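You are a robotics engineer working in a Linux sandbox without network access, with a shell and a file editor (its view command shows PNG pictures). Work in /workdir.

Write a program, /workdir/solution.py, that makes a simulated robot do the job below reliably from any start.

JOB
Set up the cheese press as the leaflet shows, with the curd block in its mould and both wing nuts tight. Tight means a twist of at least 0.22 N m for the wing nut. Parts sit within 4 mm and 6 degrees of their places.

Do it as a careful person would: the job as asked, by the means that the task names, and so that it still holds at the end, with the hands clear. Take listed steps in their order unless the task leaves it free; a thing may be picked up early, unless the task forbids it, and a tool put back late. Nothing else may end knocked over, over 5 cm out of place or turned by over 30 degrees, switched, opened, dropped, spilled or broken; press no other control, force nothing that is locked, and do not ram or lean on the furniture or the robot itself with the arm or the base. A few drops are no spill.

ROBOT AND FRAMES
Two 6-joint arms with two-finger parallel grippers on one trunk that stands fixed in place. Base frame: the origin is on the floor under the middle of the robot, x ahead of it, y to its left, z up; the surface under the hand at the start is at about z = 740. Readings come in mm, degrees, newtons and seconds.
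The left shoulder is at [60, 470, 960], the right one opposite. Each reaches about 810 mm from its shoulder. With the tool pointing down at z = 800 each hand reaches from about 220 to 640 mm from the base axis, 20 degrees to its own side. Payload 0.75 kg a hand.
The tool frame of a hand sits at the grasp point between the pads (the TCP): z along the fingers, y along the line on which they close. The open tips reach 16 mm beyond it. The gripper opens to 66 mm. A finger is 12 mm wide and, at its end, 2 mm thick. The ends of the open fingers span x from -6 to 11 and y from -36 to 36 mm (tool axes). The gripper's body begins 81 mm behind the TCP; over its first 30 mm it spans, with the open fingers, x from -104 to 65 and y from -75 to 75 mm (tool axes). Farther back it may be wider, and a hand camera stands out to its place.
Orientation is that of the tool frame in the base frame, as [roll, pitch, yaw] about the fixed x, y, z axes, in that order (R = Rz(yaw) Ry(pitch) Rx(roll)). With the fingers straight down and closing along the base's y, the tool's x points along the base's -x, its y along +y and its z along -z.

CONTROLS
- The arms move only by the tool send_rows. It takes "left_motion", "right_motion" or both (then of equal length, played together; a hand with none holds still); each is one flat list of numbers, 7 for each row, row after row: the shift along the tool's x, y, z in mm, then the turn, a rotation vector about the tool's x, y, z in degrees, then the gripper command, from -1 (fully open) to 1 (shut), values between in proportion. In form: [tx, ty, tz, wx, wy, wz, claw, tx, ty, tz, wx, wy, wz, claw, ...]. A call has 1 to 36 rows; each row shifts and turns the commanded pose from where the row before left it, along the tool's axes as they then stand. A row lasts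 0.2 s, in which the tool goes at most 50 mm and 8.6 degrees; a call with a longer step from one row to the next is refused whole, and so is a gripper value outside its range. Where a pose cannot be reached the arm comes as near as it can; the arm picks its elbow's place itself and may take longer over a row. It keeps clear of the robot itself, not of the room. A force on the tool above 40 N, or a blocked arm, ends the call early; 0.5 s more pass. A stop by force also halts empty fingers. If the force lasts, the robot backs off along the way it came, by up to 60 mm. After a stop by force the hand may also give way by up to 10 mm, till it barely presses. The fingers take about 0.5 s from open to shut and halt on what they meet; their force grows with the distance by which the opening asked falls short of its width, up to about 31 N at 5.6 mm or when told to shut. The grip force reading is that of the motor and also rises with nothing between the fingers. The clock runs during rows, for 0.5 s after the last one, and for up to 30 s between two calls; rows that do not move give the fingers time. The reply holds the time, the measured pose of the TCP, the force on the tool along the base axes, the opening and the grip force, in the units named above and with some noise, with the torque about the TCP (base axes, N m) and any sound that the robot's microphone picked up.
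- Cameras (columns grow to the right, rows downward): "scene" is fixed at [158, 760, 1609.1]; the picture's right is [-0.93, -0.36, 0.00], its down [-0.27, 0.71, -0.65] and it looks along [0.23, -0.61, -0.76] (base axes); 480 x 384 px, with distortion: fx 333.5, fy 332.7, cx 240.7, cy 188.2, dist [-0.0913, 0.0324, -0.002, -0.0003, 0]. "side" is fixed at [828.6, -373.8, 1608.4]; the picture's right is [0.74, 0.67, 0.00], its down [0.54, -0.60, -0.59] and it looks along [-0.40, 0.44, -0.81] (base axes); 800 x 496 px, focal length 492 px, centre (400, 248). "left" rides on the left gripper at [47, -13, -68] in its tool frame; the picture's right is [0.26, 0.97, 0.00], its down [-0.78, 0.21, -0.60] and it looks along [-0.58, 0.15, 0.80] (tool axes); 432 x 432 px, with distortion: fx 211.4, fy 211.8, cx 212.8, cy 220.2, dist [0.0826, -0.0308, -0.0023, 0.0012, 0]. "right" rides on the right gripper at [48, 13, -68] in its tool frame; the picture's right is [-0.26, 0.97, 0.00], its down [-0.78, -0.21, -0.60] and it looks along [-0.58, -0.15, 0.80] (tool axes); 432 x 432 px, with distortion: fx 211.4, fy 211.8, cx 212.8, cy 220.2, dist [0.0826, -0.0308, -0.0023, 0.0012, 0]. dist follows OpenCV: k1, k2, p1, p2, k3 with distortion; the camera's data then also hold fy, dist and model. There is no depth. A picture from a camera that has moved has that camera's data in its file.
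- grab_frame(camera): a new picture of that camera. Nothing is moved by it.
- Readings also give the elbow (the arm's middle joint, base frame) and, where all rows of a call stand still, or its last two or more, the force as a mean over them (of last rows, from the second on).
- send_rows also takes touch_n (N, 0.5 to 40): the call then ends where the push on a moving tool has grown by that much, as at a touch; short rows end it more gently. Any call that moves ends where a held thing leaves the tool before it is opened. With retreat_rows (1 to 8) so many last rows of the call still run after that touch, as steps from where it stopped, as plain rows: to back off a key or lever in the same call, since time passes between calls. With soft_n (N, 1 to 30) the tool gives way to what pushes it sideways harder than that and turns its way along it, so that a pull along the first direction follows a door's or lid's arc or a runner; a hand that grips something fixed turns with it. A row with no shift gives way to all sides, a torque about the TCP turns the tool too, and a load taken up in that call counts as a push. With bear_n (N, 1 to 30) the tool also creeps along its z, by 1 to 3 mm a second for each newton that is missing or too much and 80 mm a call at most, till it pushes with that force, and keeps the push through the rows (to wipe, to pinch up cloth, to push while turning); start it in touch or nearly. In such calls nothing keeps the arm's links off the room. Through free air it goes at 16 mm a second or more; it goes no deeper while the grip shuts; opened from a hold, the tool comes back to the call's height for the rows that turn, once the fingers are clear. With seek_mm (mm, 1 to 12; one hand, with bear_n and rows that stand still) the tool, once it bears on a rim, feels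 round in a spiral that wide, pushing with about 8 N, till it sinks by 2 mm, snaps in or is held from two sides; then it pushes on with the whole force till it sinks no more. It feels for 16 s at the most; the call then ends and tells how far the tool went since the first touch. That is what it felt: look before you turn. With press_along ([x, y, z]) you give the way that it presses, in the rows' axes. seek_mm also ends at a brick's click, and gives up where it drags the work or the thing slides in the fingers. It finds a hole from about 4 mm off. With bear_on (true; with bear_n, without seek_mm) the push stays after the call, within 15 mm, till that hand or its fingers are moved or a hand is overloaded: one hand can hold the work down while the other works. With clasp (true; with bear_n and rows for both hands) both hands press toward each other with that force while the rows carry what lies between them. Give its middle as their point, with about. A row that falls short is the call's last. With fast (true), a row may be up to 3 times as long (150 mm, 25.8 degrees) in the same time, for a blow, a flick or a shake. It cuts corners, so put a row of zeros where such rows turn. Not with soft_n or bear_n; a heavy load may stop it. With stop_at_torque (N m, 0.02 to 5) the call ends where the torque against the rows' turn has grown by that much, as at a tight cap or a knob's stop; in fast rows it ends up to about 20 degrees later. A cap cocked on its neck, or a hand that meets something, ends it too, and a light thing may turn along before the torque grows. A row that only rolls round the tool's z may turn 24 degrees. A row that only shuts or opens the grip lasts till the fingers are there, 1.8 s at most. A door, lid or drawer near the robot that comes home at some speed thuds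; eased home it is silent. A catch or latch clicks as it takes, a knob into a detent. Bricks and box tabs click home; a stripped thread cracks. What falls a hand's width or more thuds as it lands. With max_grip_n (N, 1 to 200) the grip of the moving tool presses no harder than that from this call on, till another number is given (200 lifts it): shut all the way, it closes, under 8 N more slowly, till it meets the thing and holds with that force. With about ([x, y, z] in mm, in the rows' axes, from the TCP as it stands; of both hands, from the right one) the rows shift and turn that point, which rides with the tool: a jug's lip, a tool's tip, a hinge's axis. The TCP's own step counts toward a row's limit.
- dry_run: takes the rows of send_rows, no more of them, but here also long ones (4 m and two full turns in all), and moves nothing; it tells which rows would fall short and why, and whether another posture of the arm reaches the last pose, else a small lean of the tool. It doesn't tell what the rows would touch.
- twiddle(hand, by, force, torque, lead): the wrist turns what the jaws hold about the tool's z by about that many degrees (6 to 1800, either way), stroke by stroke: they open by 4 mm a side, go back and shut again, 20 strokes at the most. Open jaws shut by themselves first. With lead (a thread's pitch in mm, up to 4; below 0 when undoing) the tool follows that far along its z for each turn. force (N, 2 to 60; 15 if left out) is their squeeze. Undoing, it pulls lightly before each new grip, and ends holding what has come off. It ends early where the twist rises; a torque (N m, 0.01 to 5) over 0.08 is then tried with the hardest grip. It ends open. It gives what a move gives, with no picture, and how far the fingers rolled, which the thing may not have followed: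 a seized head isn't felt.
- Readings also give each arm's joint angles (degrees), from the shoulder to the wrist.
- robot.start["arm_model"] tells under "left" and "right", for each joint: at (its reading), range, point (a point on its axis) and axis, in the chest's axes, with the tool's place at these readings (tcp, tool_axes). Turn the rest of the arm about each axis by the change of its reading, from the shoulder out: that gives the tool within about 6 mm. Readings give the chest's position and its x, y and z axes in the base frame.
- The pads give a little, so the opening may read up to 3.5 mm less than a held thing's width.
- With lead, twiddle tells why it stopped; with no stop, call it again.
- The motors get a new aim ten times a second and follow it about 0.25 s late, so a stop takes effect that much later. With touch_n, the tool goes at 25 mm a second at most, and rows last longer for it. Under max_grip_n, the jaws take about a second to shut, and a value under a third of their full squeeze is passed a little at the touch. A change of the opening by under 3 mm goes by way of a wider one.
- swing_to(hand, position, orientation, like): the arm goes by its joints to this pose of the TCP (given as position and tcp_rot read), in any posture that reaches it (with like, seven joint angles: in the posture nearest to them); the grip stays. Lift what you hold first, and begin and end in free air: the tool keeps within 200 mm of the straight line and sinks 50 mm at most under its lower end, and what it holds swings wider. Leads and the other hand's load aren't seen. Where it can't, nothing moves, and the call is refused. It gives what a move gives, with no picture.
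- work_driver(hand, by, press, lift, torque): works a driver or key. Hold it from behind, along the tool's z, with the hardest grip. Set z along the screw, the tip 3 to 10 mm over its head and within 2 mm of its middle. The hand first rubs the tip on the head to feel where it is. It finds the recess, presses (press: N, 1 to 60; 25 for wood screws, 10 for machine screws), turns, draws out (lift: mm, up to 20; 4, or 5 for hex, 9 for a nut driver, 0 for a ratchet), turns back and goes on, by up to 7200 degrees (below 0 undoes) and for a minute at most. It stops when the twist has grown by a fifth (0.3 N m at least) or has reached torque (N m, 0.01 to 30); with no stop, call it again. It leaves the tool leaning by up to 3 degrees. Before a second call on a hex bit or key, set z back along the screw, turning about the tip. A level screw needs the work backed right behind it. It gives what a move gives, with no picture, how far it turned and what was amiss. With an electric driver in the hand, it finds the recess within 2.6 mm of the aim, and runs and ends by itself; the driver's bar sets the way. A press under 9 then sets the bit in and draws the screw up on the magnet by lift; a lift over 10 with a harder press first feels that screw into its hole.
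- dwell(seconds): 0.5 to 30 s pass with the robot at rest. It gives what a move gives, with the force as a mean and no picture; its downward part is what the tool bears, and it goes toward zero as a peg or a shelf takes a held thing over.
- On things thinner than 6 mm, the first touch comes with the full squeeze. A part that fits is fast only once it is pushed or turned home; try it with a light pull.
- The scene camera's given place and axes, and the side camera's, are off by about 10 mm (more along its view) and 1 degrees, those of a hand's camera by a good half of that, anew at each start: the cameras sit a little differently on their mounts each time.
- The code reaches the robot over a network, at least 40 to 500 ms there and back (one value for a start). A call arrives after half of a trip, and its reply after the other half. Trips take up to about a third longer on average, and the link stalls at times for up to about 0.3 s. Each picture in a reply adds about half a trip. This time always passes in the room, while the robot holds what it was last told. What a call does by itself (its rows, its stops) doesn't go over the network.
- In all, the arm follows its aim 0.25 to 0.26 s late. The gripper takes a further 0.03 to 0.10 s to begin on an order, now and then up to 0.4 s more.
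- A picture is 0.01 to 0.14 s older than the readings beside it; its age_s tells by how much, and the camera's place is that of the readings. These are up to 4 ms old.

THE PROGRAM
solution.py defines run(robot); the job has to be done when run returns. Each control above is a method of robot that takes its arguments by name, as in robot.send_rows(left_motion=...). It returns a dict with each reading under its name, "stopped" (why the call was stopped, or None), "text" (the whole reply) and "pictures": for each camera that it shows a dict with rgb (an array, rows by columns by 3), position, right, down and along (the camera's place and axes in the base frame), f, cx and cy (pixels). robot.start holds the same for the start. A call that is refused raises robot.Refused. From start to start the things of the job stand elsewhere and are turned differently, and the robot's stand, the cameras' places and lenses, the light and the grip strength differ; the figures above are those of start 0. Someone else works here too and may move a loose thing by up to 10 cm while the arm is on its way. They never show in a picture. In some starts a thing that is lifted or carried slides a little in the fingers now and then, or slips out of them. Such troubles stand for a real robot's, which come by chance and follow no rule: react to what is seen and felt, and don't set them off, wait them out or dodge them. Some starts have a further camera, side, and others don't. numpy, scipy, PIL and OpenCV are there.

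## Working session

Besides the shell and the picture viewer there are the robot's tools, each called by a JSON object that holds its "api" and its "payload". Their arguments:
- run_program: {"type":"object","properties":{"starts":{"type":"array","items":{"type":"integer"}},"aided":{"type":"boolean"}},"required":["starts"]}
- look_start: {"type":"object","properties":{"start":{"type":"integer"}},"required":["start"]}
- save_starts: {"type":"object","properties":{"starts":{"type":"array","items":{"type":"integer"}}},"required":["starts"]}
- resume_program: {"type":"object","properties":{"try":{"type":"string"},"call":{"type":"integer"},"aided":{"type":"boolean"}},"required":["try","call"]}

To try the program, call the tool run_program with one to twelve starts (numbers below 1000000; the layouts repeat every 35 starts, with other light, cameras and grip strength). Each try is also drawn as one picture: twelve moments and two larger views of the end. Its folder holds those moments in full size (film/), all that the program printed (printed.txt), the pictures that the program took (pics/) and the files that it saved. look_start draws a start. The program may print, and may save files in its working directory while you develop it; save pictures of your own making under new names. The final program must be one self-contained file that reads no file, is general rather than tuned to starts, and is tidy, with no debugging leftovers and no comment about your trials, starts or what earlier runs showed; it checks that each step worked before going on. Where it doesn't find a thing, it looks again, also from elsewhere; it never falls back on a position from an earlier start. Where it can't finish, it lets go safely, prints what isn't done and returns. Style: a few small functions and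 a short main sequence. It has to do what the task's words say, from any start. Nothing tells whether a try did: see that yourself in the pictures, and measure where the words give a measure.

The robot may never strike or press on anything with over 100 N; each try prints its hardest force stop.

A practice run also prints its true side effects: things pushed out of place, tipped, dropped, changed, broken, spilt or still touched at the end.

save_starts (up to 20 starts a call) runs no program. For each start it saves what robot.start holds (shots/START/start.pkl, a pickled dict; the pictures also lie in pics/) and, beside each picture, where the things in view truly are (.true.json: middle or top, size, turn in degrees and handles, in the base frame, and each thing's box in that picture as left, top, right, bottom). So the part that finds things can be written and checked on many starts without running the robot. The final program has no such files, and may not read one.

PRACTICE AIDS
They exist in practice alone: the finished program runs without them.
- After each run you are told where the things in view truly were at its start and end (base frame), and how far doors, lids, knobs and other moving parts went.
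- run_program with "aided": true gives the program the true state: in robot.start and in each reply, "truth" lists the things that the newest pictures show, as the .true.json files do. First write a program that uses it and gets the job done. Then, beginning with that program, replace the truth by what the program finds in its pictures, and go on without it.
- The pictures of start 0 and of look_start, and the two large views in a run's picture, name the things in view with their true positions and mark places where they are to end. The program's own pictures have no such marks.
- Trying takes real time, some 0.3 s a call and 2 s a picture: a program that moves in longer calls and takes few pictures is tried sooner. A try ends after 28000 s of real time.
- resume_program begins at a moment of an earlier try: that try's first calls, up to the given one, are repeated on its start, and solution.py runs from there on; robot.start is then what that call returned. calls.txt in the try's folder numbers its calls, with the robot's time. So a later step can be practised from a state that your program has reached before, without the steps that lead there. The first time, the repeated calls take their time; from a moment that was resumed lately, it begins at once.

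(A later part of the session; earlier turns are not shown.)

```bash
cd /workdir; cat src/a_geometry.py src/b_shapes.py src/c_view.py
```

```text
"""Sets up the cheese press: grid, mould, curd, press block, cross bar, sleeves and wing nuts."""
import math
from collections import namedtuple
from contextlib import suppress
from functools import lru_cache
from itertools import islice, permutations, product

import cv2
import numpy as np
from numpy.linalg import inv, norm
from scipy.spatial import ConvexHull
from scipy.spatial.transform import Rotation

TABLE = 740.0


# ---------------------------------------------------------------- poses (4 x 4, mm and degrees)

def shift(x=0.0, y=0.0, z=0.0):
    pose = np.eye(4)
    pose[:3, 3] = x, y, z
    return pose


def turn(axis, angle):
    i, j = {"x": (1, 2), "y": (2, 0), "z": (0, 1)}[axis]
    pose = np.eye(4)
    pose[i, i] = pose[j, j] = math.cos(math.radians(angle))
    pose[j, i] = math.sin(math.radians(angle))
    pose[i, j] = -pose[j, i]
    return pose


def frame(position, axes):
    pose = shift(*position)
    pose[:3, :3] = axes
    return pose


def twist(step):
    """The pose given by a shift and a rotation vector."""
    return frame(step[:3], cv2.Rodrigues(np.radians(step[3:]))[0])


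def untwist(pose):
    return np.r_[pose[:3, 3], Rotation.from_matrix(pose[:3, :3]).as_rotvec(degrees=True)]


def apply(pose, points):
    return np.asarray(points) @ pose[:3, :3].T + pose[:3, 3]


def flat(x, y, yaw, z=TABLE):
    return shift(x, y, z) @ turn("z", yaw)


def upright(pose):
    return flat(*pose[:2, 3], heading(pose[:, 0]), pose[2, 3])


def heading(vector):
    return math.degrees(math.atan2(vector[1], vector[0]))


def line(start, end, pace=40.0):
    """Poses from `start` straight to `end`, at most `pace` mm apart."""
    change = untwist(inv(start) @ end)
    count = math.ceil(max(norm(change[:3]) / pace, norm(change[3:]) / 7, 0.01))
    return [start @ twist(change * (i + 1) / count) for i in range(count)]


def downward(lean=0.0):
    """Tool axes for fingers that point down, and by `lean` along x."""
    return turn("y", 180 - lean)


# ---------------------------------------------------------------- shapes

def prism(outline, low, high):
    return np.array([(x, y, z) for x, y in outline for z in (low, high)], float)


def box(length, width, low, high, x=0.0, y=0.0):
    return prism([(x + a * length / 2, y + b * width / 2) for a in (1, -1) for b in (1, -1)], low, high)


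def slab(profile, thickness):
    return np.array([(x, y, z) for x, z in profile for y in (thickness / 2, -thickness / 2)], float)


def ring(diameter, z, x=0.0, y=0.0, sides=16):
    angles = np.arange(sides) * 2 * np.pi / sides
    return np.c_[x + diameter / 2 * np.cos(angles), y + diameter / 2 * np.sin(angles), np.full(sides, z)]


def cylinder(diameter, low, high, x=0.0, sides=16):
    return prism(ring(diameter, 0, x, 0, sides)[:, :2], low, high)


def mirrored(solid, *signs):
    return [np.array(solid, float) * (a, b, 1) for a, b in signs]


class Shape:
    """Convex solids, sampled along their edges and along closed lines drawn on their tops."""

    def __init__(self, solids, lines=(), step=2.0):
        hulls = [ConvexHull(solid) for solid in solids]
        planes = [np.unique(hull.equations.round(6), axis=0) for hull in hulls]
        self.planes = np.array([np.resize(p, (max(map(len, planes)), 4)) for p in planes])
        self.solids = solids
        self.corners = np.vstack(solids)
        self.radius = norm(self.corners, axis=1).max()
        edges = [(a, b, (0, 0, 1), (0, 0, -1)) for line in lines for a, b in zip(line, np.roll(line, 1, 0))]
        for hull in hulls:
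            normals = hull.equations[:, :3]
            edges += [(*hull.points[np.intersect1d(face, hull.simplices[j])], normals[i], normals[j])
                      for i, face in enumerate(hull.simplices) for j in hull.neighbors[i]
                      if j > i and normals[i] @ normals[j] < 0.9999]
        samples = []
        for a, b, left, right in edges:
            count = max(1, round(norm(b - a) / step))
            samples += [(a + (b - a) * (i + 0.5) / count, (b - a) / norm(b - a), left, right) for i in range(count)]
        self.points, self.tangents, self.left, self.right = np.array(samples, float).transpose(1, 0, 2)
        _, sparse = np.unique((self.points / 7).round(), axis=0, return_index=True)
        self.probes = np.r_[self.points[sparse], self.corners]

    def keep(self, chosen):
        self.points, self.tangents, self.left, self.right = (
            values[chosen] for values in (self.points, self.tangents, self.left, self.right))

    def heights(self, points):
        """How far each point lies outside each plane of each solid."""
        return self.planes[..., :3] @ np.transpose(points) + self.planes[..., 3:]

    def distances(self, points):
        return self.heights(points).max(1).min(0)

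    def hides(self, points, eye, margin=-0.15):
        far, near = self.heights(points) - margin, self.heights([eye]) - margin
        crossing = far / np.where(far == near, 1e-9, far - near)
        entered, left = np.where(far > 0, crossing, 0).max(1), np.where(near > 0, crossing, 1).min(1)
        return (~((far > 0) & (near > 0)).any(1) & (entered < left)).any(0)

    def outline(self, eye):
        """Indices of the edge points that show from `eye`."""
        left, right = [((eye - self.points) * side).sum(1) > 0 for side in (self.left, self.right)]
        sharp = (self.left * self.right).sum(1) < 0.8
        index = np.flatnonzero((left ^ right) | (left & right & sharp))
        return index[~self.hides(self.points[index], eye)]


ENDS, SIDES = ((1, 1), (-1, 1)), ((1, 1), (1, -1))
CORNERS = ((1, 1), (1, -1), (-1, 1), (-1, -1))
ROD, ROD_TOP = 88.0, 175.0
GUIDE = ((0, 33.5), (3.7, 33.5), (3.7, 51.8), (0.7, 56.8), (0, 56.8))
WING = ((8, 2.7), (20.6, 9.3), (23, 17.3), (19.9, 23.4), (12.4, 21.4), (8, 12.5))
SHAPES = {
    "base": Shape([box(247.6, 147.8, 3.6, 32), box(143.7, 103.3, 32, 34.3)]
                  + mirrored(cylinder(7.8, 32, ROD_TOP, ROD), *ENDS)
                  + mirrored(cylinder(14.7, 32, 38.8, ROD, 6), *ENDS)
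                  + mirrored([(x, 34.4 - d, z) for d, z in GUIDE for x in (34, 57)], *CORNERS)
                  + mirrored([(57 - d, y, z) for d, z in GUIDE for y in (15.8, 34.4)], *CORNERS), step=3),
    "grid": Shape([box(104, 58, 0, 12)], [ring(4.8, 12, 13.4 * i, 17.1 * j, 6) for i in range(-3, 4) for j in (-1, 0, 1)]),
    "mould": Shape(mirrored(box(104, 3.3, 0, 50, 0, 27.35), *SIDES) + mirrored(box(3.3, 51.4, 0, 50, 50.35), *ENDS)),
    "curd": Shape([np.r_[box(90, 44, 0, 40), box(92, 44, 1, 39), box(90, 46, 1, 39)]]),
    "block": Shape([box(94, 48, 0, 12.6), box(62.6, 22.1, 12.6, 40)]),
    "bar": Shape([box(220, 36, 0, 18)], [ring(10, 18, ROD), ring(10, 18, -ROD)]),
    "sleeve": Shape([cylinder(22, 0, 20, sides=24)], [ring(9.5, 20)], step=1.5),
    "nut": Shape([cylinder(18, 0, 11.4)] + mirrored(slab(WING, 4), *ENDS), [ring(8.4, 11.4)], step=1.5),
    "board": Shape([box(140, 90, 0, 12)], step=3),
    "leaflet": Shape([[(x, y + d, z) for x in (210, -210) for y, z in ((-96, 2), (39, 265)) for d in (0, 2)]], step=8),
}
FINGER = ((-0.8, 0, 14.5), (8.8, 0, 14.5), (-0.8, 2.5, 14.5), (8.8, 2.5, 14.5),
          (-34.6, 9.2, -81), (-34.6, 42, -81), (28.5, 42.4, -81), (20, 9.2, -81))


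def fingers(width):
    return mirrored(np.add(FINGER, (0, width / 2 - 0.5, 0)), *SIDES)



@lru_cache(None)
def hand(width):
    """The fingers at an opening, with the gripper's rail, the wrist, the block on one side and the camera on the other."""
    knuckle = [(x, y + width / 2, -42) for x in (-27, 27) for y in (4, 22)]
    return Shape([np.r_[finger, wide] for finger, wide in zip(fingers(width), mirrored(knuckle, *SIDES))]
                 + [box(58, 150, -105, -76, -4), box(76, 70, -240, -105)]
                 + [slab(((-100, -90), (-108, -118), (-64, -137), (-35, -128), (-35, -110), (-72, -90)), 48),
                    slab(((25, -80), (54, -69), (65, -82), (51, -94), (25, -90)), 50)], step=5)

# ---------------------------------------------------------------- pictures

def camera_pose(picture):
    axes = np.c_[picture["right"], picture["down"], picture["along"]]
    return frame(picture["position"], Rotation.from_matrix(axes).as_matrix())


def sample(image, pixels):
    return cv2.remap(image, pixels.astype(np.float32), None, cv2.INTER_LINEAR, borderMode=cv2.BORDER_REPLICATE)


class View:
    """A hand camera's picture. `pose` is where the camera truly was; `blind` covers the fingers and the rim."""

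    def __init__(self, picture):
        self.rgb = picture["rgb"]
        self.pose = np.eye(4)
        self.focal = np.array([picture["f"], picture.get("fy", picture["f"])])
        self.centre = np.array([picture["cx"], picture["cy"]])
        self.dist = np.array(picture.get("dist", np.zeros(5)), float)
        self.smooth = cv2.GaussianBlur(self.rgb.astype(np.float32), (0, 0), 0.7)
        red, green, blue = (self.smooth / 130).transpose(2, 0, 1)
        self.features = np.dstack([(red + green + blue) * 0.23, (red - green) * 2.5, (red + green - 2 * blue) * 0.75])
        self.blind = np.zeros(red.shape, np.float32)
        self.tints = None

    def rays(self, pixels):
        matrix = np.r_[np.c_[np.diag(self.focal), self.centre], [[0, 0, 1]]]
        ideal = cv2.undistortPoints(np.array(pixels, float).reshape(-1, 1, 2), matrix, self.dist)[:, 0]
        return np.c_[ideal, np.ones(len(ideal))] @ self.pose[:3, :3].T

    def ground(self, pixels, z):
        rays = self.rays(pixels)
        return self.pose[:3, 3] + rays * (z - self.pose[2, 3]) / np.minimum(rays[:, 2:], -0.05)

    def project(self, points):
        local = apply(inv(self.pose), points)
        x, y = [local[..., i] / np.maximum(local[..., 2], 1) for i in (0, 1)]
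        k1, k2, p1, p2, k3 = self.dist
        r = np.minimum(x * x + y * y, 3)
        gain = 1 + r * (k1 + r * (k2 + r * k3))
        return np.stack([x * gain + 2 * p1 * x * y + p2 * (r + 2 * x * x),
                         y * gain + 2 * p2 * x * y + p1 * (r + 2 * y * y)], -1) * self.focal + self.centre

    def cover(self, shape, pose):
        """Marks what the shape hides, and the picture's rim, as blind."""
        rows, columns = self.blind.shape
        grid = np.mgrid[:rows:2, :columns:2][::-1].reshape(2, -1).T + 0.5
        eye = self.pose[:3, 3]
        hidden = shape.hides(apply(inv(pose), eye + 300 * self.rays(grid)), apply(inv(pose), eye), 1.0)
        self.blind = cv2.resize(hidden.reshape(-1, (columns + 1) // 2).astype(np.float32), (columns, rows))
        self.blind[:2] = self.blind[-2:] = self.blind[:, :2] = self.blind[:, -2:] = 1

    def outline(self, shape, pose, others=()):
        """Visible edge points of a shape, their pixels and normals, and the share of the outline that they make up."""
        eye = self.pose[:3, 3]
        index = shape.outline(apply(inv(pose), eye))
        points = apply(pose, shape.points[index])
        pixels = self.project(points)
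        along = self.project(points + 0.1 * shape.tangents[index] @ pose[:3, :3].T) - pixels
        normals = along[:, ::-1] * (1, -1) / (norm(along, axis=1, keepdims=True) + 1e-9)
        seen = sample(self.blind, pixels[None])[0] < 0.1
        for other, place in others:
            seen &= ~other.hides(apply(inv(place), points), apply(inv(place), eye), 0.3)
        return shape.points[index[seen]], pixels[seen], normals[seen], seen.mean()

    def edges(self, pixels, normals, span):
        """Offset and weight of the likeliest edge along each normal."""
        offsets = np.arange(-span - 1, span + 1.01, 0.5)
        line = pixels[:, None] + offsets[:, None] * normals[:, None]
        colours = cv2.remap(self.features, line.astype(np.float32), None, cv2.INTER_CUBIC, borderMode=cv2.BORDER_REPLICATE)
        slope = norm(colours[:, 2:] - colours[:, :-2], axis=2)
        before, here, after, offsets = slope[:, :-2], slope[:, 1:-1], slope[:, 2:], offsets[2:-2]
        peaks = (here >= after) & (here > before) & (sample(self.blind, line)[:, 2:-2] < 0.1)
        score = peaks * np.sqrt(here) * np.exp(-(offsets / span) ** 2)
        best = np.arange(len(score)), score.argmax(1)
        a, b, c = before[best], here[best], after[best]
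        fine = 0.25 * np.clip((a - c) / np.minimum(a - 2 * b + c, -1e-6), -1, 1)
        return offsets[best[1]] + fine, np.clip(b / 0.12, 0, 1) ** 2 * peaks[best]

    def fit(self, shape, pose, spread, others=(), prior=None, spans=(6, 4, 3, 2, 2)):
        """Pulls a pose onto the picture's edges, within `spread` (mm and degrees, own axes) of the prior."""
        prior = pose if prior is None else prior
        stiffness = np.diag(np.array(spread, float) ** -2)
        for span in spans:
            points, pixels, normals, share = self.outline(shape, pose, others)
            if len(points) < 12:
                return Sighting(pose, 0.0, 0.0, stiffness * 0)
            offsets, weights = self.edges(pixels, normals, span)
            goals = pixels + offsets[:, None] * normals
            nudged = np.array([points] + [apply(twist(step), points) for step in np.eye(6) * 0.01])
            for _ in range(3):
                errors = ((goals - self.project(apply(pose, nudged))) * normals).sum(2)
                slopes = (errors[0] - errors[1:]) * 100
                weighted = slopes * weights / (1 + (4 * errors[0] / span) ** 2) / (span / 2) ** 2
                information = weighted @ slopes.T
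                pull = weighted @ errors[0] - stiffness @ untwist(inv(prior) @ pose)
                pose = pose @ twist(np.linalg.solve(information + stiffness, pull))
        return Sighting(pose, np.mean(weights * (abs(errors[0]) < 1)), share, information)

    def mask(self, kind):
        """Where the picture has the colours of this kind of part, judged against the table's colour."""
        if self.tints is None:
            red, green, blue = np.log(self.smooth + 8).transpose(2, 0, 1)
            tints = np.array([red - green, green - blue, green])
            table = (abs(tints[0] - 0.07) < 0.1) & (abs(tints[1] - 0.45) < 0.2) & (self.blind == 0)
            self.tints = tints - np.median(tints[:, table | ~table.any()], axis=1)[:, None, None]
        hits = np.any([colour(*self.tints) for colour in COLOURS[kind]], axis=0)
        return (hits & (self.blind == 0)).astype(np.uint8)

    def silhouette(self, shape, pose):
        image = np.zeros(self.blind.shape, np.uint8)
        for solid in shape.solids:
            pixels = np.clip(self.project(apply(pose, solid)), -2000, 2000)
            cv2.fillConvexPoly(image, cv2.convexHull((pixels * 4).round().astype(np.int32)), 1, shift=2)
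        return image

    def agreement(self, kind, pose, others=()):
        """The share of the part's silhouette that has its colour, less the share just around it."""
        clear, mask = self.blind == 0, self.mask(kind)
        inside = self.silhouette(SHAPES[kind], pose)
        around = cv2.dilate(inside, np.ones((9, 9))) > cv2.dilate(inside, np.ones((3, 3)))
        for other, place in others:
            clear &= (self.silhouette(other, place) == 0) | (inside & mask > 0)
        inside = cv2.erode(inside, np.ones((2, 2))) > 0
        return mask[inside & clear].sum() / ((inside & clear).sum() + 1) - mask[around & clear].sum() / ((around & clear).sum() + 1)

    def guesses(self, kind, z, taken, count):
        """Level poses at which the part best fills a patch of its colour, away from the `taken` pixels."""
        shape, mask = SHAPES[kind], self.mask(kind)
        grain = max(shape.radius / 20, 1.5)
        scale = self.focal[0] / (self.pose[2, 3] - z)
        pitch = max(round(grain * scale * 0.8), 2)
        patches = np.zeros_like(mask)
        for contour in cv2.findContours(mask & ~taken, cv2.RETR_EXTERNAL, cv2.CHAIN_APPROX_SIMPLE)[0]:
            if 0.03 < cv2.contourArea(contour) / (shape.radius * scale) ** 2 < (12 if shape.radius < 40 else np.inf):
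                cv2.fillConvexPoly(patches, cv2.convexHull(contour), 1)
        seeds = np.argwhere(patches[::pitch, ::pitch])[:, ::-1] * pitch
        usable = np.flatnonzero(shape.points[:, 2] < (32.1 if kind == "base" else np.inf))
        usable = usable[abs(shape.points[usable, :2]).max(1) > (73 if kind == "base" else 0)]
        index = usable[np.linspace(0, len(usable) - 1, 60).astype(int)]
        spots = self.ground(np.r_[seeds, [self.centre]], z + shape.points[index, 2].mean())[:-1] * (1, 1, 0) + (0, 0, z)
        spots = spots[(spots[:, 0] > 200) & (spots[:, 0] < 860) & (abs(spots[:, 1]) < 650)][:20000]
        if not len(spots):
            return []
        outward = shape.left[index] + shape.right[index]
        outward *= grain / (norm(outward, axis=1, keepdims=True) + 1e-9)
        probes = np.r_[shape.points[index] - 0.5 * outward, shape.points[index] + 1.5 * outward]
        signs = cv2.GaussianBlur((2.0 * mask - 1).astype(np.float32) * (1 - self.blind), (0, 0), pitch * 0.5)
        yaws = {"sleeve": [0], "leaflet": range(-120, -59, 4)}.get(kind, range(0, 180, 9))
        scores = np.array([sample(signs, self.project(spots[:, None] + apply(turn("z", yaw), probes)))
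                           @ np.repeat([1 / 60, -0.6 / 60], 60) for yaw in yaws])
        poses = []
        while len(poses) < count and scores.max() > 0.2:
            i, j = np.unravel_index(scores.argmax(), scores.shape)
            poses.append(shift(*spots[j]) @ turn("z", yaws[i]))
            scores[:, norm(spots - spots[j], axis=1) < max(shape.radius / 3, 18)] = 0
        return poses


def red(a, b, light):
    return a > 0.35


def blue(a, b, light):
    return (a < -0.17) & (b < -0.48)


def brass(a, b, light):
    return (b + 1.5 * a > 0.3) & (b > 0.08)


def wood(a, b, light):
    return (a - 0.15 * b > 0.07) & (a < 0.35) & (abs(b) < 0.22)


def white(a, b, light):
    return (b < -0.17) & (abs(a + 0.05) < 0.12) & (light > -0.55)


def grey(a, b, light):
    return (b + 0.3 * light < -0.3) & (abs(a + 0.05) < 0.15) & (light < -0.35)


COLOURS = {"leaflet": [white], "base": [wood, white], "bar": [red], "board": [wood], "mould": [white],
           "curd": [white], "grid": [blue], "block": [wood], "nut": [brass], "sleeve": [grey]}
Sighting = namedtuple("Sighting", "pose quality share information")


def find_mount(picture, nominal, width):
    """The camera's true pose in the tool frame, from where the open fingers show."""
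    view, tips = View(picture), Shape(fingers(width), step=1.5)
    view.pose, eye = nominal, nominal[:3, 3]
    points, pixels, normals, _ = view.outline(tips, np.eye(4))
    outward = [~tips.hides(eye + 300 * view.rays(pixels + side * normals), eye, 0) for side in (2, -2)]
    rim = (outward[0] ^ outward[1]) & (points[:, 2] > -24)
    points, normals = points[rim], (normals * np.where(outward[0], 2, -2)[:, None])[rim]
    moves = np.mgrid[-14:15, -14:15, -18:19:2].reshape(3, -1).T @ nominal[:3, :3].T
    light = cv2.GaussianBlur(np.log(view.smooth.max(2) + 20), (0, 0), 2)
    pixels = view.project(points + moves[:, None])
    move = moves[(sample(light, pixels + normals) - sample(light, pixels - normals)).mean(1).argmax()]
    tips.keep(np.isin(tips.points, points).all(1))
    return inv(view.fit(tips, shift(*move), (5, 5, 5, 0.1, 0.1, 0.1)).pose) @ nominal
```

```bash
cd /workdir; cat src/d_arm.py src/e_scene.py
```

```text
# ---------------------------------------------------------------- the arms

OPEN, CRUISE = 66.0, 990.0
FRICTION = np.array([0.15, 0.68, 0.4, 0.12, 0.15, 0.16])
LOWEST, HIGHEST = np.array([[-120, -150, 9, -150, 11, -172], [120, -8, 150, 150, 122, 172]])


class Mishap(Exception):
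    """Something went otherwise than planned. The step is tried again after a fresh look."""


class Stuck(Exception):
    """The job cannot go on."""


class Arm:
    """`joints` are as read and `offset` makes them true. The motors' `aim` leads them by `sag` and by friction."""

    def __init__(self, robot, side):
        self.robot, self.side, self.sign = robot, side, 1 if side == "left" else -1
        model = robot.start["arm_model"][side]
        chest = frame(robot.start["chest position"], np.transpose(robot.start["chest axes"]))
        points = apply(chest, [model["point"][1], model["point"][3], model["point"][5], model["tcp"]])
        self.shoulder, self.links = points[0], norm(np.diff(points, axis=0), axis=1)
        self.offset, self.sag, self.way = np.zeros((3, 6))
        self.opening, self.least_width = OPEN, -math.inf
        self.read(robot.start)
        self.aim = self.goal = self.joints
        picture = robot.start["pictures"][side]
        self.nominal = inv(self.pose) @ camera_pose(picture)
        self.mount = find_mount(picture, self.nominal, self.width)

    def forward(self, q):
        upper, fore, last = self.links
        return (shift(*self.shoulder) @ turn("z", q[0]) @ turn("y", q[1]) @ shift(upper) @ turn("y", q[2]) @ shift(fore)
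                @ turn("x", q[3]) @ turn("y", q[4]) @ turn("x", q[5]) @ shift(last) @ turn("y", 90))

    def inverse(self, pose):
        upper, fore, last = self.links
        x, y, z = pose[:3, 3] - last * pose[:3, 2] - self.shoulder
        span = math.hypot(x, y, z)
        bend = math.acos(min((span ** 2 - upper ** 2 - fore ** 2) / (2 * upper * fore), 1))
        pitch = -math.asin(z / span) - math.atan2(fore * math.sin(bend), upper + fore * math.cos(bend))
        arm = np.degrees([math.atan2(y, x), pitch, bend])
        m = (turn("z", arm[0]) @ turn("y", arm[1] + arm[2])).T @ pose @ turn("y", -90)
        return np.r_[arm, np.degrees([math.atan2(m[1, 0], -m[2, 0]), math.acos(m[0, 0]), math.atan2(m[0, 1], m[0, 2])])]

    def true_pose(self, joints):
        return self.forward(joints + self.offset)

    @property
    def pose(self):
        return self.true_pose(self.joints)

    @property
    def lag(self):
        return norm((self.true_pose(self.goal) - self.pose)[:3, 3])

    def solve(self, pose):
        return self.inverse(pose) - self.offset

    def slack(self, pose):
        """Degrees between the joints at this pose and the nearest limit; below zero if it is out of reach."""
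        joints = self.solve(pose)
        return min((joints - LOWEST).min(), (HIGHEST - joints).min())

    def bearing(self, spot):
        return heading(spot[:2] - self.shoulder[:2])

    def read(self, reply):
        self.stopped, self.width = reply["stopped"], reply[self.side + "_grip_width"]
        self.force, self.torque = reply[self.side + "_wrist_force"], reply[self.side + "_wrist_torque"]
        axes = Rotation.from_euler("xyz", reply[self.side + "_tcp_rot"], degrees=True).as_matrix()
        self.joints = self.inverse(frame(reply[self.side + "_position"], axes))

    def steps(self, aim, count):
        poses = [self.forward(q) for q in np.linspace(self.aim, aim, count + 1)]
        return np.array([untwist(inv(a) @ b) for a, b in zip(poses, poses[1:])])

    def send(self, aims, pace=7.8, **options):
        """Plays the joint aims as rows. False if the robot stopped early."""
        rows = []
        for aim in aims:
            steps = self.steps(aim, 6)
            count = math.ceil(6 * max(norm(steps[:, :3], axis=1).max() / 44, norm(steps[:, 3:], axis=1).max() / pace, 0.01))
            rows += [[*step, 1 - 2 * self.opening / OPEN] for step in self.steps(aim, count).round(6).tolist()]
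            self.aim = aim
        for i in range(0, len(rows), 36):
            self.read(self.robot.send_rows(**{self.side + "_motion": sum(rows[i:i + 36], [])}, **options))
            if self.stopped:
                self.aim, self.goal, self.way = self.joints, self.joints, np.zeros(6)
            if self.width < self.least_width:
                self.least_width = -math.inf
                raise Mishap("the part has left the fingers")
            if self.stopped:
                return False
        return True

    def steer(self, goals, free=True, **options):
        """Goes through joint goals, leading each joint against its friction. In free air it learns the sag."""
        aims = []
        for goal in goals:
            self.way = np.where(abs(goal - self.goal) > 0.02, np.sign(goal - self.goal), self.way)
            self.goal = goal
            aims.append(goal + self.sag + FRICTION * self.way)
        arrived = self.send(aims, **options)
        if free:
            self.sag = np.clip(self.sag + 0.4 * np.clip(self.goal - self.joints, -1, 1), -2.5, 2.5)
            if not arrived or self.lag > 18:
                self.aim, self.goal = self.joints + self.sag * arrived, self.joints
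                raise Mishap("the arm was held up")
        return arrived

    def follow(self, poses, free=True, **options):
        return self.steer(map(self.solve, poses), free, **options)

    def move(self, pose, pace=40.0, free=True, **options):
        return self.follow(line(self.pose, pose, pace), free, **options)

    def settle(self, pose, tolerance=0.5):
        """Comes down to the pose, then trims the waist and the wrist until the tool is plumb with it."""
        if self.pose[2, 3] > pose[2, 3] + 14:
            self.move(shift(z=10) @ pose, 10)
        self.sink(pose)
        self.trim(pose, tolerance)

    def trim(self, pose, tolerance):
        sag = self.sag.copy()
        for _ in range(7):
            error = (pose - self.pose)[:2, 3]
            if norm(error) < tolerance:
                return
            slopes = [(self.true_pose(self.joints + step) - self.pose)[:2, 3] for step in np.eye(6)[[0, 4]]]
            self.sag[[0, 4]] += np.clip(np.linalg.solve(np.transpose(slopes), error), -0.3, 0.3)
            self.steer([self.goal], free=False)
        if norm(error) > 2:
            self.sag = sag

    def roll(self, angle, **options):
        """Turns the last joint alone, and returns the angle that it made."""
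        before, step = self.joints[5], np.eye(6)[5] * angle
        self.goal = self.goal + step
        self.send([self.aim + step], **options)
        return self.joints[5] - before

    def ease(self):
        """Stops pressing on whatever the tool has met."""
        if self.lag > 2.5:
            self.move(shift(z=0.3) @ self.pose, free=False)

    def sink(self, pose):
        """Goes straight down to the pose or until something bears the tool. Returns the height that is left."""
        height = self.pose[2, 3] - pose[2, 3]
        while 1 < (left := self.pose[2, 3] - pose[2, 3]) < height + 7:
            steps = height - np.linspace(0, min(0.7 * left + 0.3, 6), 4)[1:]
            height = steps[-1]
            if not self.follow([shift(z=z) @ pose for z in steps], free=False):
                break
        return self.pose[2, 3] - pose[2, 3]

    def wriggle(self, pose):
        """Sinks to the pose. Where the tool catches, it circles under light pressure. True if it gets there."""
        for radius in (2.5, 4, 5.5, 3, 4.5):
            if (height := self.sink(pose)) < 5:
                return True
            self.follow([shift(*apply(turn("z", 40 * i), (radius * min(i / 4, 1, 5 - i / 4), 0, height - 4)) + pose[:3, 3])
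                         @ turn("z", radius / 7 * math.sin(i * 0.47)) @ frame((0, 0, 0), pose[:3, :3]) for i in range(1, 21)], free=False)
        return self.sink(pose) < 5

    def lift(self, height, pace=20.0):
        self.move(self.above(self.pose, self.pose[2, 3] + height), pace)

    def above(self, pose, height=CRUISE):
        """The pose raised to a height, and drawn in as far as the reach asks for."""
        pose = shift(z=max(height - pose[2, 3], 0)) @ pose
        inward = shift(*apply(turn("z", self.bearing(pose[:2, 3])), (-4, 0, 0)))
        for _ in range(60):
            joints = self.solve(pose)
            if joints[2] > LOWEST[2] + 1 and (joints < HIGHEST - 1)[[1, 4]].all():
                break
            pose = inward @ pose
        return pose

    def travel(self, pose):
        """Up, across at cruising height, and down."""
        up, over = self.above(self.pose), self.above(pose)
        return self.follow(line(self.pose, up) + [over] + line(over, pose))

    def park(self):
        self.travel(flat(260, 480 * self.sign, 0, 1020) @ downward())

    def grip(self, opening, **options):
        self.opening = opening
        self.send([self.aim], **options)

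    def look(self):
        picture = self.robot.grab_frame(camera=self.side)["pictures"][self.side]
        view = View(picture)
        view.pose = self.mount
        view.cover(Shape(fingers(self.width), step=50), np.eye(4))
        self.joints = self.inverse(camera_pose(picture) @ inv(self.nominal))
        view.arm, view.joints, view.pose = self, self.joints, self.pose @ self.mount
        return view

# ---------------------------------------------------------------- finding the parts

LEVEL, ROUGH, TILTED = (10, 10, 1.5, 0.7, 0.7, 6), (15, 15, 15, 4, 4, 6), (10, 10, 8, 10, 10, 6)
SCATTER = np.random.default_rng(0).normal(size=(48, 6)) * np.resize((1, 1, 0.4), (48, 1))


class Part:
    def __init__(self, kind, pose):
        self.kind, self.shape, self.pose = kind, SHAPES[kind], pose
        self.seat = self.hold = None
        self.sightings, self.doubtful, self.missed = [], False, np.zeros(2)

    @property
    def spot(self):
        return self.pose[:2, 3]


def solids(parts, but=None):
    return [(part.shape, part.pose) for part in parts if part is not but]


def gap(shape, pose, others):
    """The least distance from a shape to the others; below zero where they overlap."""
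    least = 99.0
    for other, place in others:
        if norm(pose[:3, 3] - place[:3, 3]) < shape.radius + other.radius + 50:
            relative = inv(place) @ pose
            least = min(least, other.distances(apply(relative, shape.probes)).min(),
                        shape.distances(apply(inv(relative), other.probes)).min())
    return least


def sight(view, kind, pose, spread, others, prior=None):
    """Fits a part in a view, and scores the fit by its edges and colour."""
    shape = SHAPES[kind]
    spans = (8, 6, 4, 3, 2, 2) if shape.radius > 40 else (4, 3, 2, 2)
    found = view.fit(shape, pose, spread, others, prior, spans)
    return found._replace(quality=found.quality * view.agreement(kind, found.pose, others))


def search(view, kind, pose, spread, others):
    """The best of several fits that start round about the pose."""
    best = sight(view, kind, pose, spread, others)
    for step in SCATTER[:12 if kind == "base" else None] * np.minimum(spread, SHAPES[kind].radius / 5 * np.repeat((1, 9), 3)):
        if best.quality > 0.5 + 0.15 * (kind != "base"):
            break
        best = max(best, sight(view, kind, best.pose @ twist(step), spread, others, pose), key=lambda found: found.quality)
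    return best


def find(views, kind, known, count=1, spread=LEVEL):
    """The `count` best supported parts of a kind that lie on the table, clear of the known ones."""
    others, seen = solids(known), []
    spread = np.maximum(spread, TILTED) if kind == "curd" else spread
    for view in views:
        taken = np.zeros(view.blind.shape, np.uint8)
        for part in known:
            taken |= cv2.dilate(view.silhouette(part.shape, part.pose), np.ones((3, 3)))
        in_front = [(part.shape, part.pose) for part in known if part.kind in ("base", "mould", "curd")]
        for guess in view.guesses(kind, TABLE + 6 * (kind == "curd"), taken, count + 2):
            found = sight(view, kind, guess, spread, in_front)
            if found.quality > 0.27 and found.share > 0.2 and (taken & view.mask(kind) == 0).any():
                seen.append((view, found))
    parts = []
    while seen and len(parts) < count:
        weights = np.array([(s.quality - 0.15) * s.share for _, s in seen])
        spots = np.array([s.pose[:2, 3] for _, s in seen])
        distances = norm(spots[:, None] - spots, axis=2)
        near = distances < 12 + 3 * spread[2] * (kind != "curd") + SHAPES[kind].radius / 15
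        best = (near @ weights + weights).argmax()
        part = Part(kind, seen[best][1].pose)
        closest = {seen[i][0]: seen[i][1] for i in np.argsort(weights) if near[best, i]}
        if gap(part.shape, part.pose, others + solids(parts)) > -10 and not behind_leaflet(part, known):
            part.sightings = [(view, inv(view.pose) @ s.pose, s.information) for view, s in closest.items() if s.share > 0.4 or kind == "leaflet"]
            parts.append(part)
        seen = [s for s, distance in zip(seen, distances[best]) if distance > 15]
    return parts


def behind_leaflet(part, known):
    places = [apply(inv(other.pose), part.pose[:3, 3]) for other in known if other.kind == "leaflet"]
    return any(abs(x) < 230 and y > -96 for x, y, _ in places)


def calibrate(arms, parts):
    """Finds the joint offsets with which all sightings of each part agree and the parts lie flat on the table."""
    size = 6 * (len(arms) + len(parts))
    for tolerance in (60, 20, 8, 4, 3, 3):
        matrix, pull = np.zeros((size, size)), np.zeros(size)
        matrix[:12, :12], pull[:12] = np.eye(12) / 9, -np.concatenate([arm.offset for arm in arms]) / 9
        for i, part in enumerate(parts):
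            own = np.arange(6) + 6 * (len(arms) + i)
            level = flat(*part.spot, heading(part.pose[:, 0]))
            stiffness = np.array((99, 99, 10, 15, 15, 99) if part.kind in ("curd", "leaflet") else (99, 99, 0.4, 0.2, 0.2, 99)) ** -2.0
            matrix[own, own] += stiffness
            pull[own] -= stiffness * untwist(inv(level) @ part.pose)
            for view, local, information in part.sightings:
                arm = view.arm
                poses = [arm.true_pose(view.joints + nudge) @ arm.mount @ local for nudge in np.eye(7, 6, -1) * 0.01]
                half_turn = turn("z", 0 if poses[0][:3, 0] @ part.pose[:3, 0] > 0 else 180)
                errors = np.array([untwist(inv(pose) @ part.pose @ half_turn) for pose in poses])
                slopes = np.zeros((6, size))
                slopes[:, np.arange(6) + 6 * arms.index(arm)] = (errors[1:] - errors[0]).T * 100
                slopes[:, own] = np.kron(np.eye(2), half_turn[:3, :3])
                weight = inv(2 * inv(information + 1e-4 * np.eye(6)) + np.diag(np.repeat((0.7, 0.25), 3) ** 2))
                weight /= 1 + errors[0] @ weight @ errors[0] / tolerance ** 2
                matrix += slopes.T @ weight @ slopes
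                pull -= slopes.T @ weight @ errors[0]
        steps = np.linalg.solve(matrix, pull).reshape(-1, 6)
        for arm, step in zip(arms, steps):
            arm.offset += step
        for part, step in zip(parts, steps[len(arms):]):
            part.pose = part.pose @ twist(step)
```

```bash
cd /workdir; cat src/f_plan.py
```

```text
# ---------------------------------------------------------------- planning

STATION = flat(337, -47, 128)
PLATFORM = Shape([box(60, 1300, 0, 92, 145)], step=40), shift(z=TABLE)
BACK, PULL = shift(z=-50), 75
LEANS = (-40, -30, -20, -10, 0, 10, 15, 20, 30, 40, 45, 50)
Fit = namedtuple("Fit", "width height offset seat entry drop", defaults=[0])
FITS = {"grid": Fit(58, 11, 28, 35, 57, 10), "mould": Fit(58, 36, 28, 47, 57), "curd": Fit(46, 36, 20, 47, 97, 26),
        "block": Fit(22, 29, 14, 87, 97), "bar": Fit(36, 11, 0, 127, ROD_TOP),
        "sleeve": Fit(22, 12, 0, 145, ROD_TOP), "nut": Fit(18, 11, 0, 165, ROD_TOP, 3)}
Carry = namedtuple("Carry", "cost arm source approach hold width opening goal", defaults=[None] * 7)
Tow = namedtuple("Tow", "cost arm tools track")


def symmetries(kind):
    return [turn("z", yaw) for yaw in range(0, 360, 30 if kind == "sleeve" else 180)]


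@lru_cache(None)
def holds(kind):
    """Ways to hold a part, the plainest first: the cost, the width, and in the part's frame the tool before and after it shuts.

    Meeting a part askew lends the arm more reach. The pads straighten a tall part; a nut can also be had by its wings."""
    fit, ways = FITS[kind], []
    grips = [(0, fit.width, np.eye(4), np.eye(4))]
    grips += [(5, fit.width, turn("x", angle), np.eye(4)) for angle in (10, -10) if fit.height > 20]
    if kind == "nut":
        grips += [(4, fit.width, *[turn("z", angle)] * 2) for angle in (25, -25)] + [(6, 46, *[shift(z=7) @ turn("z", 90)] * 2)]
        grips += [(7, 4, shift(-18, 0, 6) @ turn("z", angle), shift(-18, 0, 6)) for angle in (0, 30, -30)]
    for offset, lean, (cost, width, before, after) in product({*np.linspace(-fit.offset, fit.offset, 9)}, LEANS, grips):
        place, tool = shift(offset, 0, fit.height), downward(lean) @ shift(-3, 0, -8)
        ways.append((cost + (lean / 25) ** 2 + (offset / 25) ** 2, width, place @ before @ tool, place @ after @ tool))
    return sorted(ways, key=lambda way: way[0])


def tip_height(tool, opening=0):
    return apply(tool, np.vstack(fingers(opening)))[:, 2].min()


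def strain(arm, tools, opening, others):
    """The cost of having the hand at these poses: it grows near joint limits and obstacles, and is infinite beyond them."""
    slack = min(map(arm.slack, tools))
    if slack < 1.5 or apply(tools[0], hand(opening).corners)[:, 2].min() < TABLE - 2:
        return math.inf
    room = min(gap(hand(opening), tool, others + [PLATFORM]) for tool in tools)
    return math.inf if room < 2.5 else max(10 - slack, 0) ** 2 / 25 + max(12 - room, 0) ** 2 / 25


def pickups(arms, part, others):
    """The ways in which a hand can take the part, roughly the best first."""
    for (cost, width, approach, hold), yaw, arm in product(holds(part.kind), symmetries(part.kind), arms):
        tool = part.pose @ yaw @ approach
        if arm.slack(tool) > 1.5:
            extra, opening = min((strain(arm, [tool, tool @ BACK], opening, others) + penalty, opening)
                                 for opening, penalty in {min(width + 12, OPEN): 1, min(width + 26, OPEN): 0}.items())
            if extra < math.inf and gap(hand(opening), tool, [(part.shape, part.pose)]) > 1:
                yield Carry(cost + extra, arm, part.pose @ yaw, approach, hold, width, opening)


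def seat_on(base, kind, side):
    """Where a part belongs: in the middle of the base, or on the rod to the robot's left (side 1) or right (-1)."""
    return base @ shift((kind in ("sleeve", "nut")) * side * ROD * np.sign(base[1, 0]), 0, FITS[kind].seat)


def seating(arm, kind, hold, seat, others):
    """The cost of setting a part on its seat in this hold, and the way round in which it is least."""
    fit, options = FITS[kind], [(math.inf, None)]
    if kind != "nut" or hold[2, 2] < -0.999:
        for goal in [seat @ yaw for yaw in symmetries("sleeve" if kind == "nut" else kind)]:
            tools = [shift(z=z) @ goal @ hold for z in (max(fit.drop, 5), fit.entry - fit.seat + 40)]
            cost = abs(arm.solve(tools[0])[5] + 130 * (kind == "nut")) / 150
            if cost < min(option[0] for option in options):
                options.append((cost + strain(arm, tools, loosened(kind), others), goal))
    return min(options, key=lambda option: option[0])


def plan_seating(arms, part, seat, others):
    """The best way to carry a part straight to its seat, or None."""
    best = Carry(math.inf)
    for pickup in pickups(arms, part, others):
        if pickup.cost > best.cost + 2:
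            break
        cost, goal = seating(pickup.arm, part.kind, pickup.hold, seat, others)
        if pickup.cost + cost < best.cost and pickup.width == FITS[part.kind].width:
            best = pickup._replace(cost=pickup.cost + cost, goal=goal)
    return best if best.arm else None


def plan_taker(arms, part, base, side):
    """The arm that had best seat a part, and its hold."""
    seat, ways = seat_on(base, part.kind, side), []
    for arm, (cost, *_, hold) in product(arms, holds(part.kind)):
        cost += norm(arm.shoulder[:2] - part.spot) / 25
        if cost < min((way.cost for way in ways), default=math.inf):
            ways.append(Carry(cost + seating(arm, part.kind, hold, seat, [(SHAPES["base"], base)])[0], arm, hold=hold))
    return min(ways, key=lambda way: way.cost)


def loosened(kind):
    return min(FITS[kind].width + 10, OPEN)


def plan_shift(arms, part, taker, others, taboo):
    """The best way to take a part to a free place that suits its taker, or None."""
    ways = sorted(islice(pickups(arms, part, others), 16), key=lambda way: way.cost)[:8]
    return plan_landing(ways, part, taker, others, taboo) if ways else None


def plan_landing(ways, part, taker, others, taboo):
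    goals, shoulder = [], taker.arm.shoulder[:2]
    for x, y, yaw in product(range(240, 601, 30), range(-520, 581, 30), (0, 45, -45, 90)):
        goal = flat(x, y, heading((x, y) - shoulder) + yaw)
        goals.append((max(abs(norm((x, y) - shoulder) - 400) - 80, 0) / 25 + norm((x, y) - part.spot) / 150 + abs(yaw) / 90, goal))
    best = Carry(math.inf)
    for price, goal in sorted(goals, key=lambda pair: pair[0]):
        if price + ways[0].cost > best.cost:
            break
        places = [goal @ yaw for yaw in symmetries(part.kind)]
        options = [(way, place) for way in ways for place in places if way.arm.slack(place @ way.hold) > 5]
        if not options or (room := gap(part.shape, goal, others + taboo + [PLATFORM])) < 20:
            continue
        price += max(50 - room, 0) / 10 + min(strain(taker.arm, [max((place @ taker.hold for place in places), key=taker.arm.slack)], 50, others), 15)
        for way, place in options:
            cost = price + way.cost + abs(way.arm.solve(place @ way.hold)[5]) / 200
            if cost < best.cost:
                cost += strain(way.arm, [shift(z=z) @ place @ way.hold for z in (0, 50)], way.opening, others)
                best = min(best, way._replace(cost=cost, goal=place), key=lambda way: way.cost)
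    return best if best.arm else None


def plan_pull(arms, part, others):
    """The arm, and the poses between which its shut fingertips draw a far part nearer, from behind it or else from on top."""
    pulls = []
    for arm, along, beyond, lean in product(arms, (0, 0.4, -0.4, 0.8, -0.8), (22, 10, -8), range(20, 51, 5)):
        spot = apply(part.pose, (along * part.shape.corners[:, 0].max(), 0, 0))[:2]
        ray = flat(*spot, arm.bearing(spot))
        edge = (part.shape.distances(apply(inv(part.pose) @ ray, np.outer(range(130), (1, 0, 0)) + (0, 0, 6))) < 0).sum()
        start, end = [ray @ shift(edge + beyond - PULL * k, 0, 3) @ downward(lean - 12 * k) @ shift(-9, 0, -15) for k in (0, 1)]
        if arm.slack(start) > 1.5:
            drawn = shift(*-PULL * ray[:3, 0]) @ part.pose
            cost = strain(arm, [start, shift(z=60) @ start, end], 0, others) + 3 * abs(along) + lean / 15 + 3 * (beyond < 0) - beyond / 15
            pulls.append((cost + max(5 - gap(part.shape, drawn, others), 0) / 3, arm, start, end))
    return min((pull for pull in pulls if pull[0] < math.inf), key=lambda pull: pull[0], default=None)


def rods(pose):
    return apply(pose, [(ROD, 0, 0), (-ROD, 0, 0)])[:, :2]


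def plan_tow(arms, front, rear, goal, swing):
    """Pulls the rod at `front` to the goal, straight or swinging round the other rod, which trails behind."""
    a, b = complex(*front - rear), complex(*goal - rear)
    spots = [rear + (z.real, z.imag) for z in (a * (b / a) ** k if swing else a + (b - a) * k for k in np.linspace(0, 1, 13))]
    track = []
    for spot in spots:
        rear = spot + (rear - spot) * 2 * ROD / norm(rear - spot)
        track.append(flat(*(spot + rear) / 2, heading(spot - rear)))
    for lean, arm in product((25, 30, 35, 40, 45), arms):
        tools = [flat(*spot, arm.bearing(spot), TABLE + 110) @ downward(lean) @ shift(-3) for spot in spots]
        if min(min(arm.slack(tool), arm.slack(shift(z=85) @ tool)) for tool in tools) > 8:
            return Tow(lean / 10 + norm(goal - front) / 100, arm, tools, track)
    return Tow(50, None, None, track)


def plan_tows(arms, base, others):
    """The one or two pulls that bring the base to the station with the least in their way."""
    plans = []
    for (front, rear), (near, far) in product(permutations(rods(base.pose)), permutations(rods(STATION))):
        tows = [plan_tow(arms, front, rear, near, norm(rear - far) < 30)]
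        held, trailed = rods(tows[0].track[-1])
        if norm(trailed - far) > 12:
            tows.append(plan_tow(arms, trailed, held, far, True))
        track = [(base.shape, pose) for tow in tows for pose in tow.track[2::2]]
        blocking = [part for part in others if gap(part.shape, part.pose, track) < 18]
        cost = sum(tow.cost for tow in tows) + sum(3 if part.kind in FITS else 30 for part in blocking)
        cost += 30 * (min(apply(pose, base.shape.corners)[:, 0].min() for _, pose in track) < 185)
        if tows[0].arm and norm(front - near) > 8:
            plans.append((cost, tows[0], track, [part for part in blocking if part.kind in FITS]))
    if not plans:
        raise Stuck("the base is out of reach")
    return min(plans, key=lambda plan: plan[0])[1:]
```

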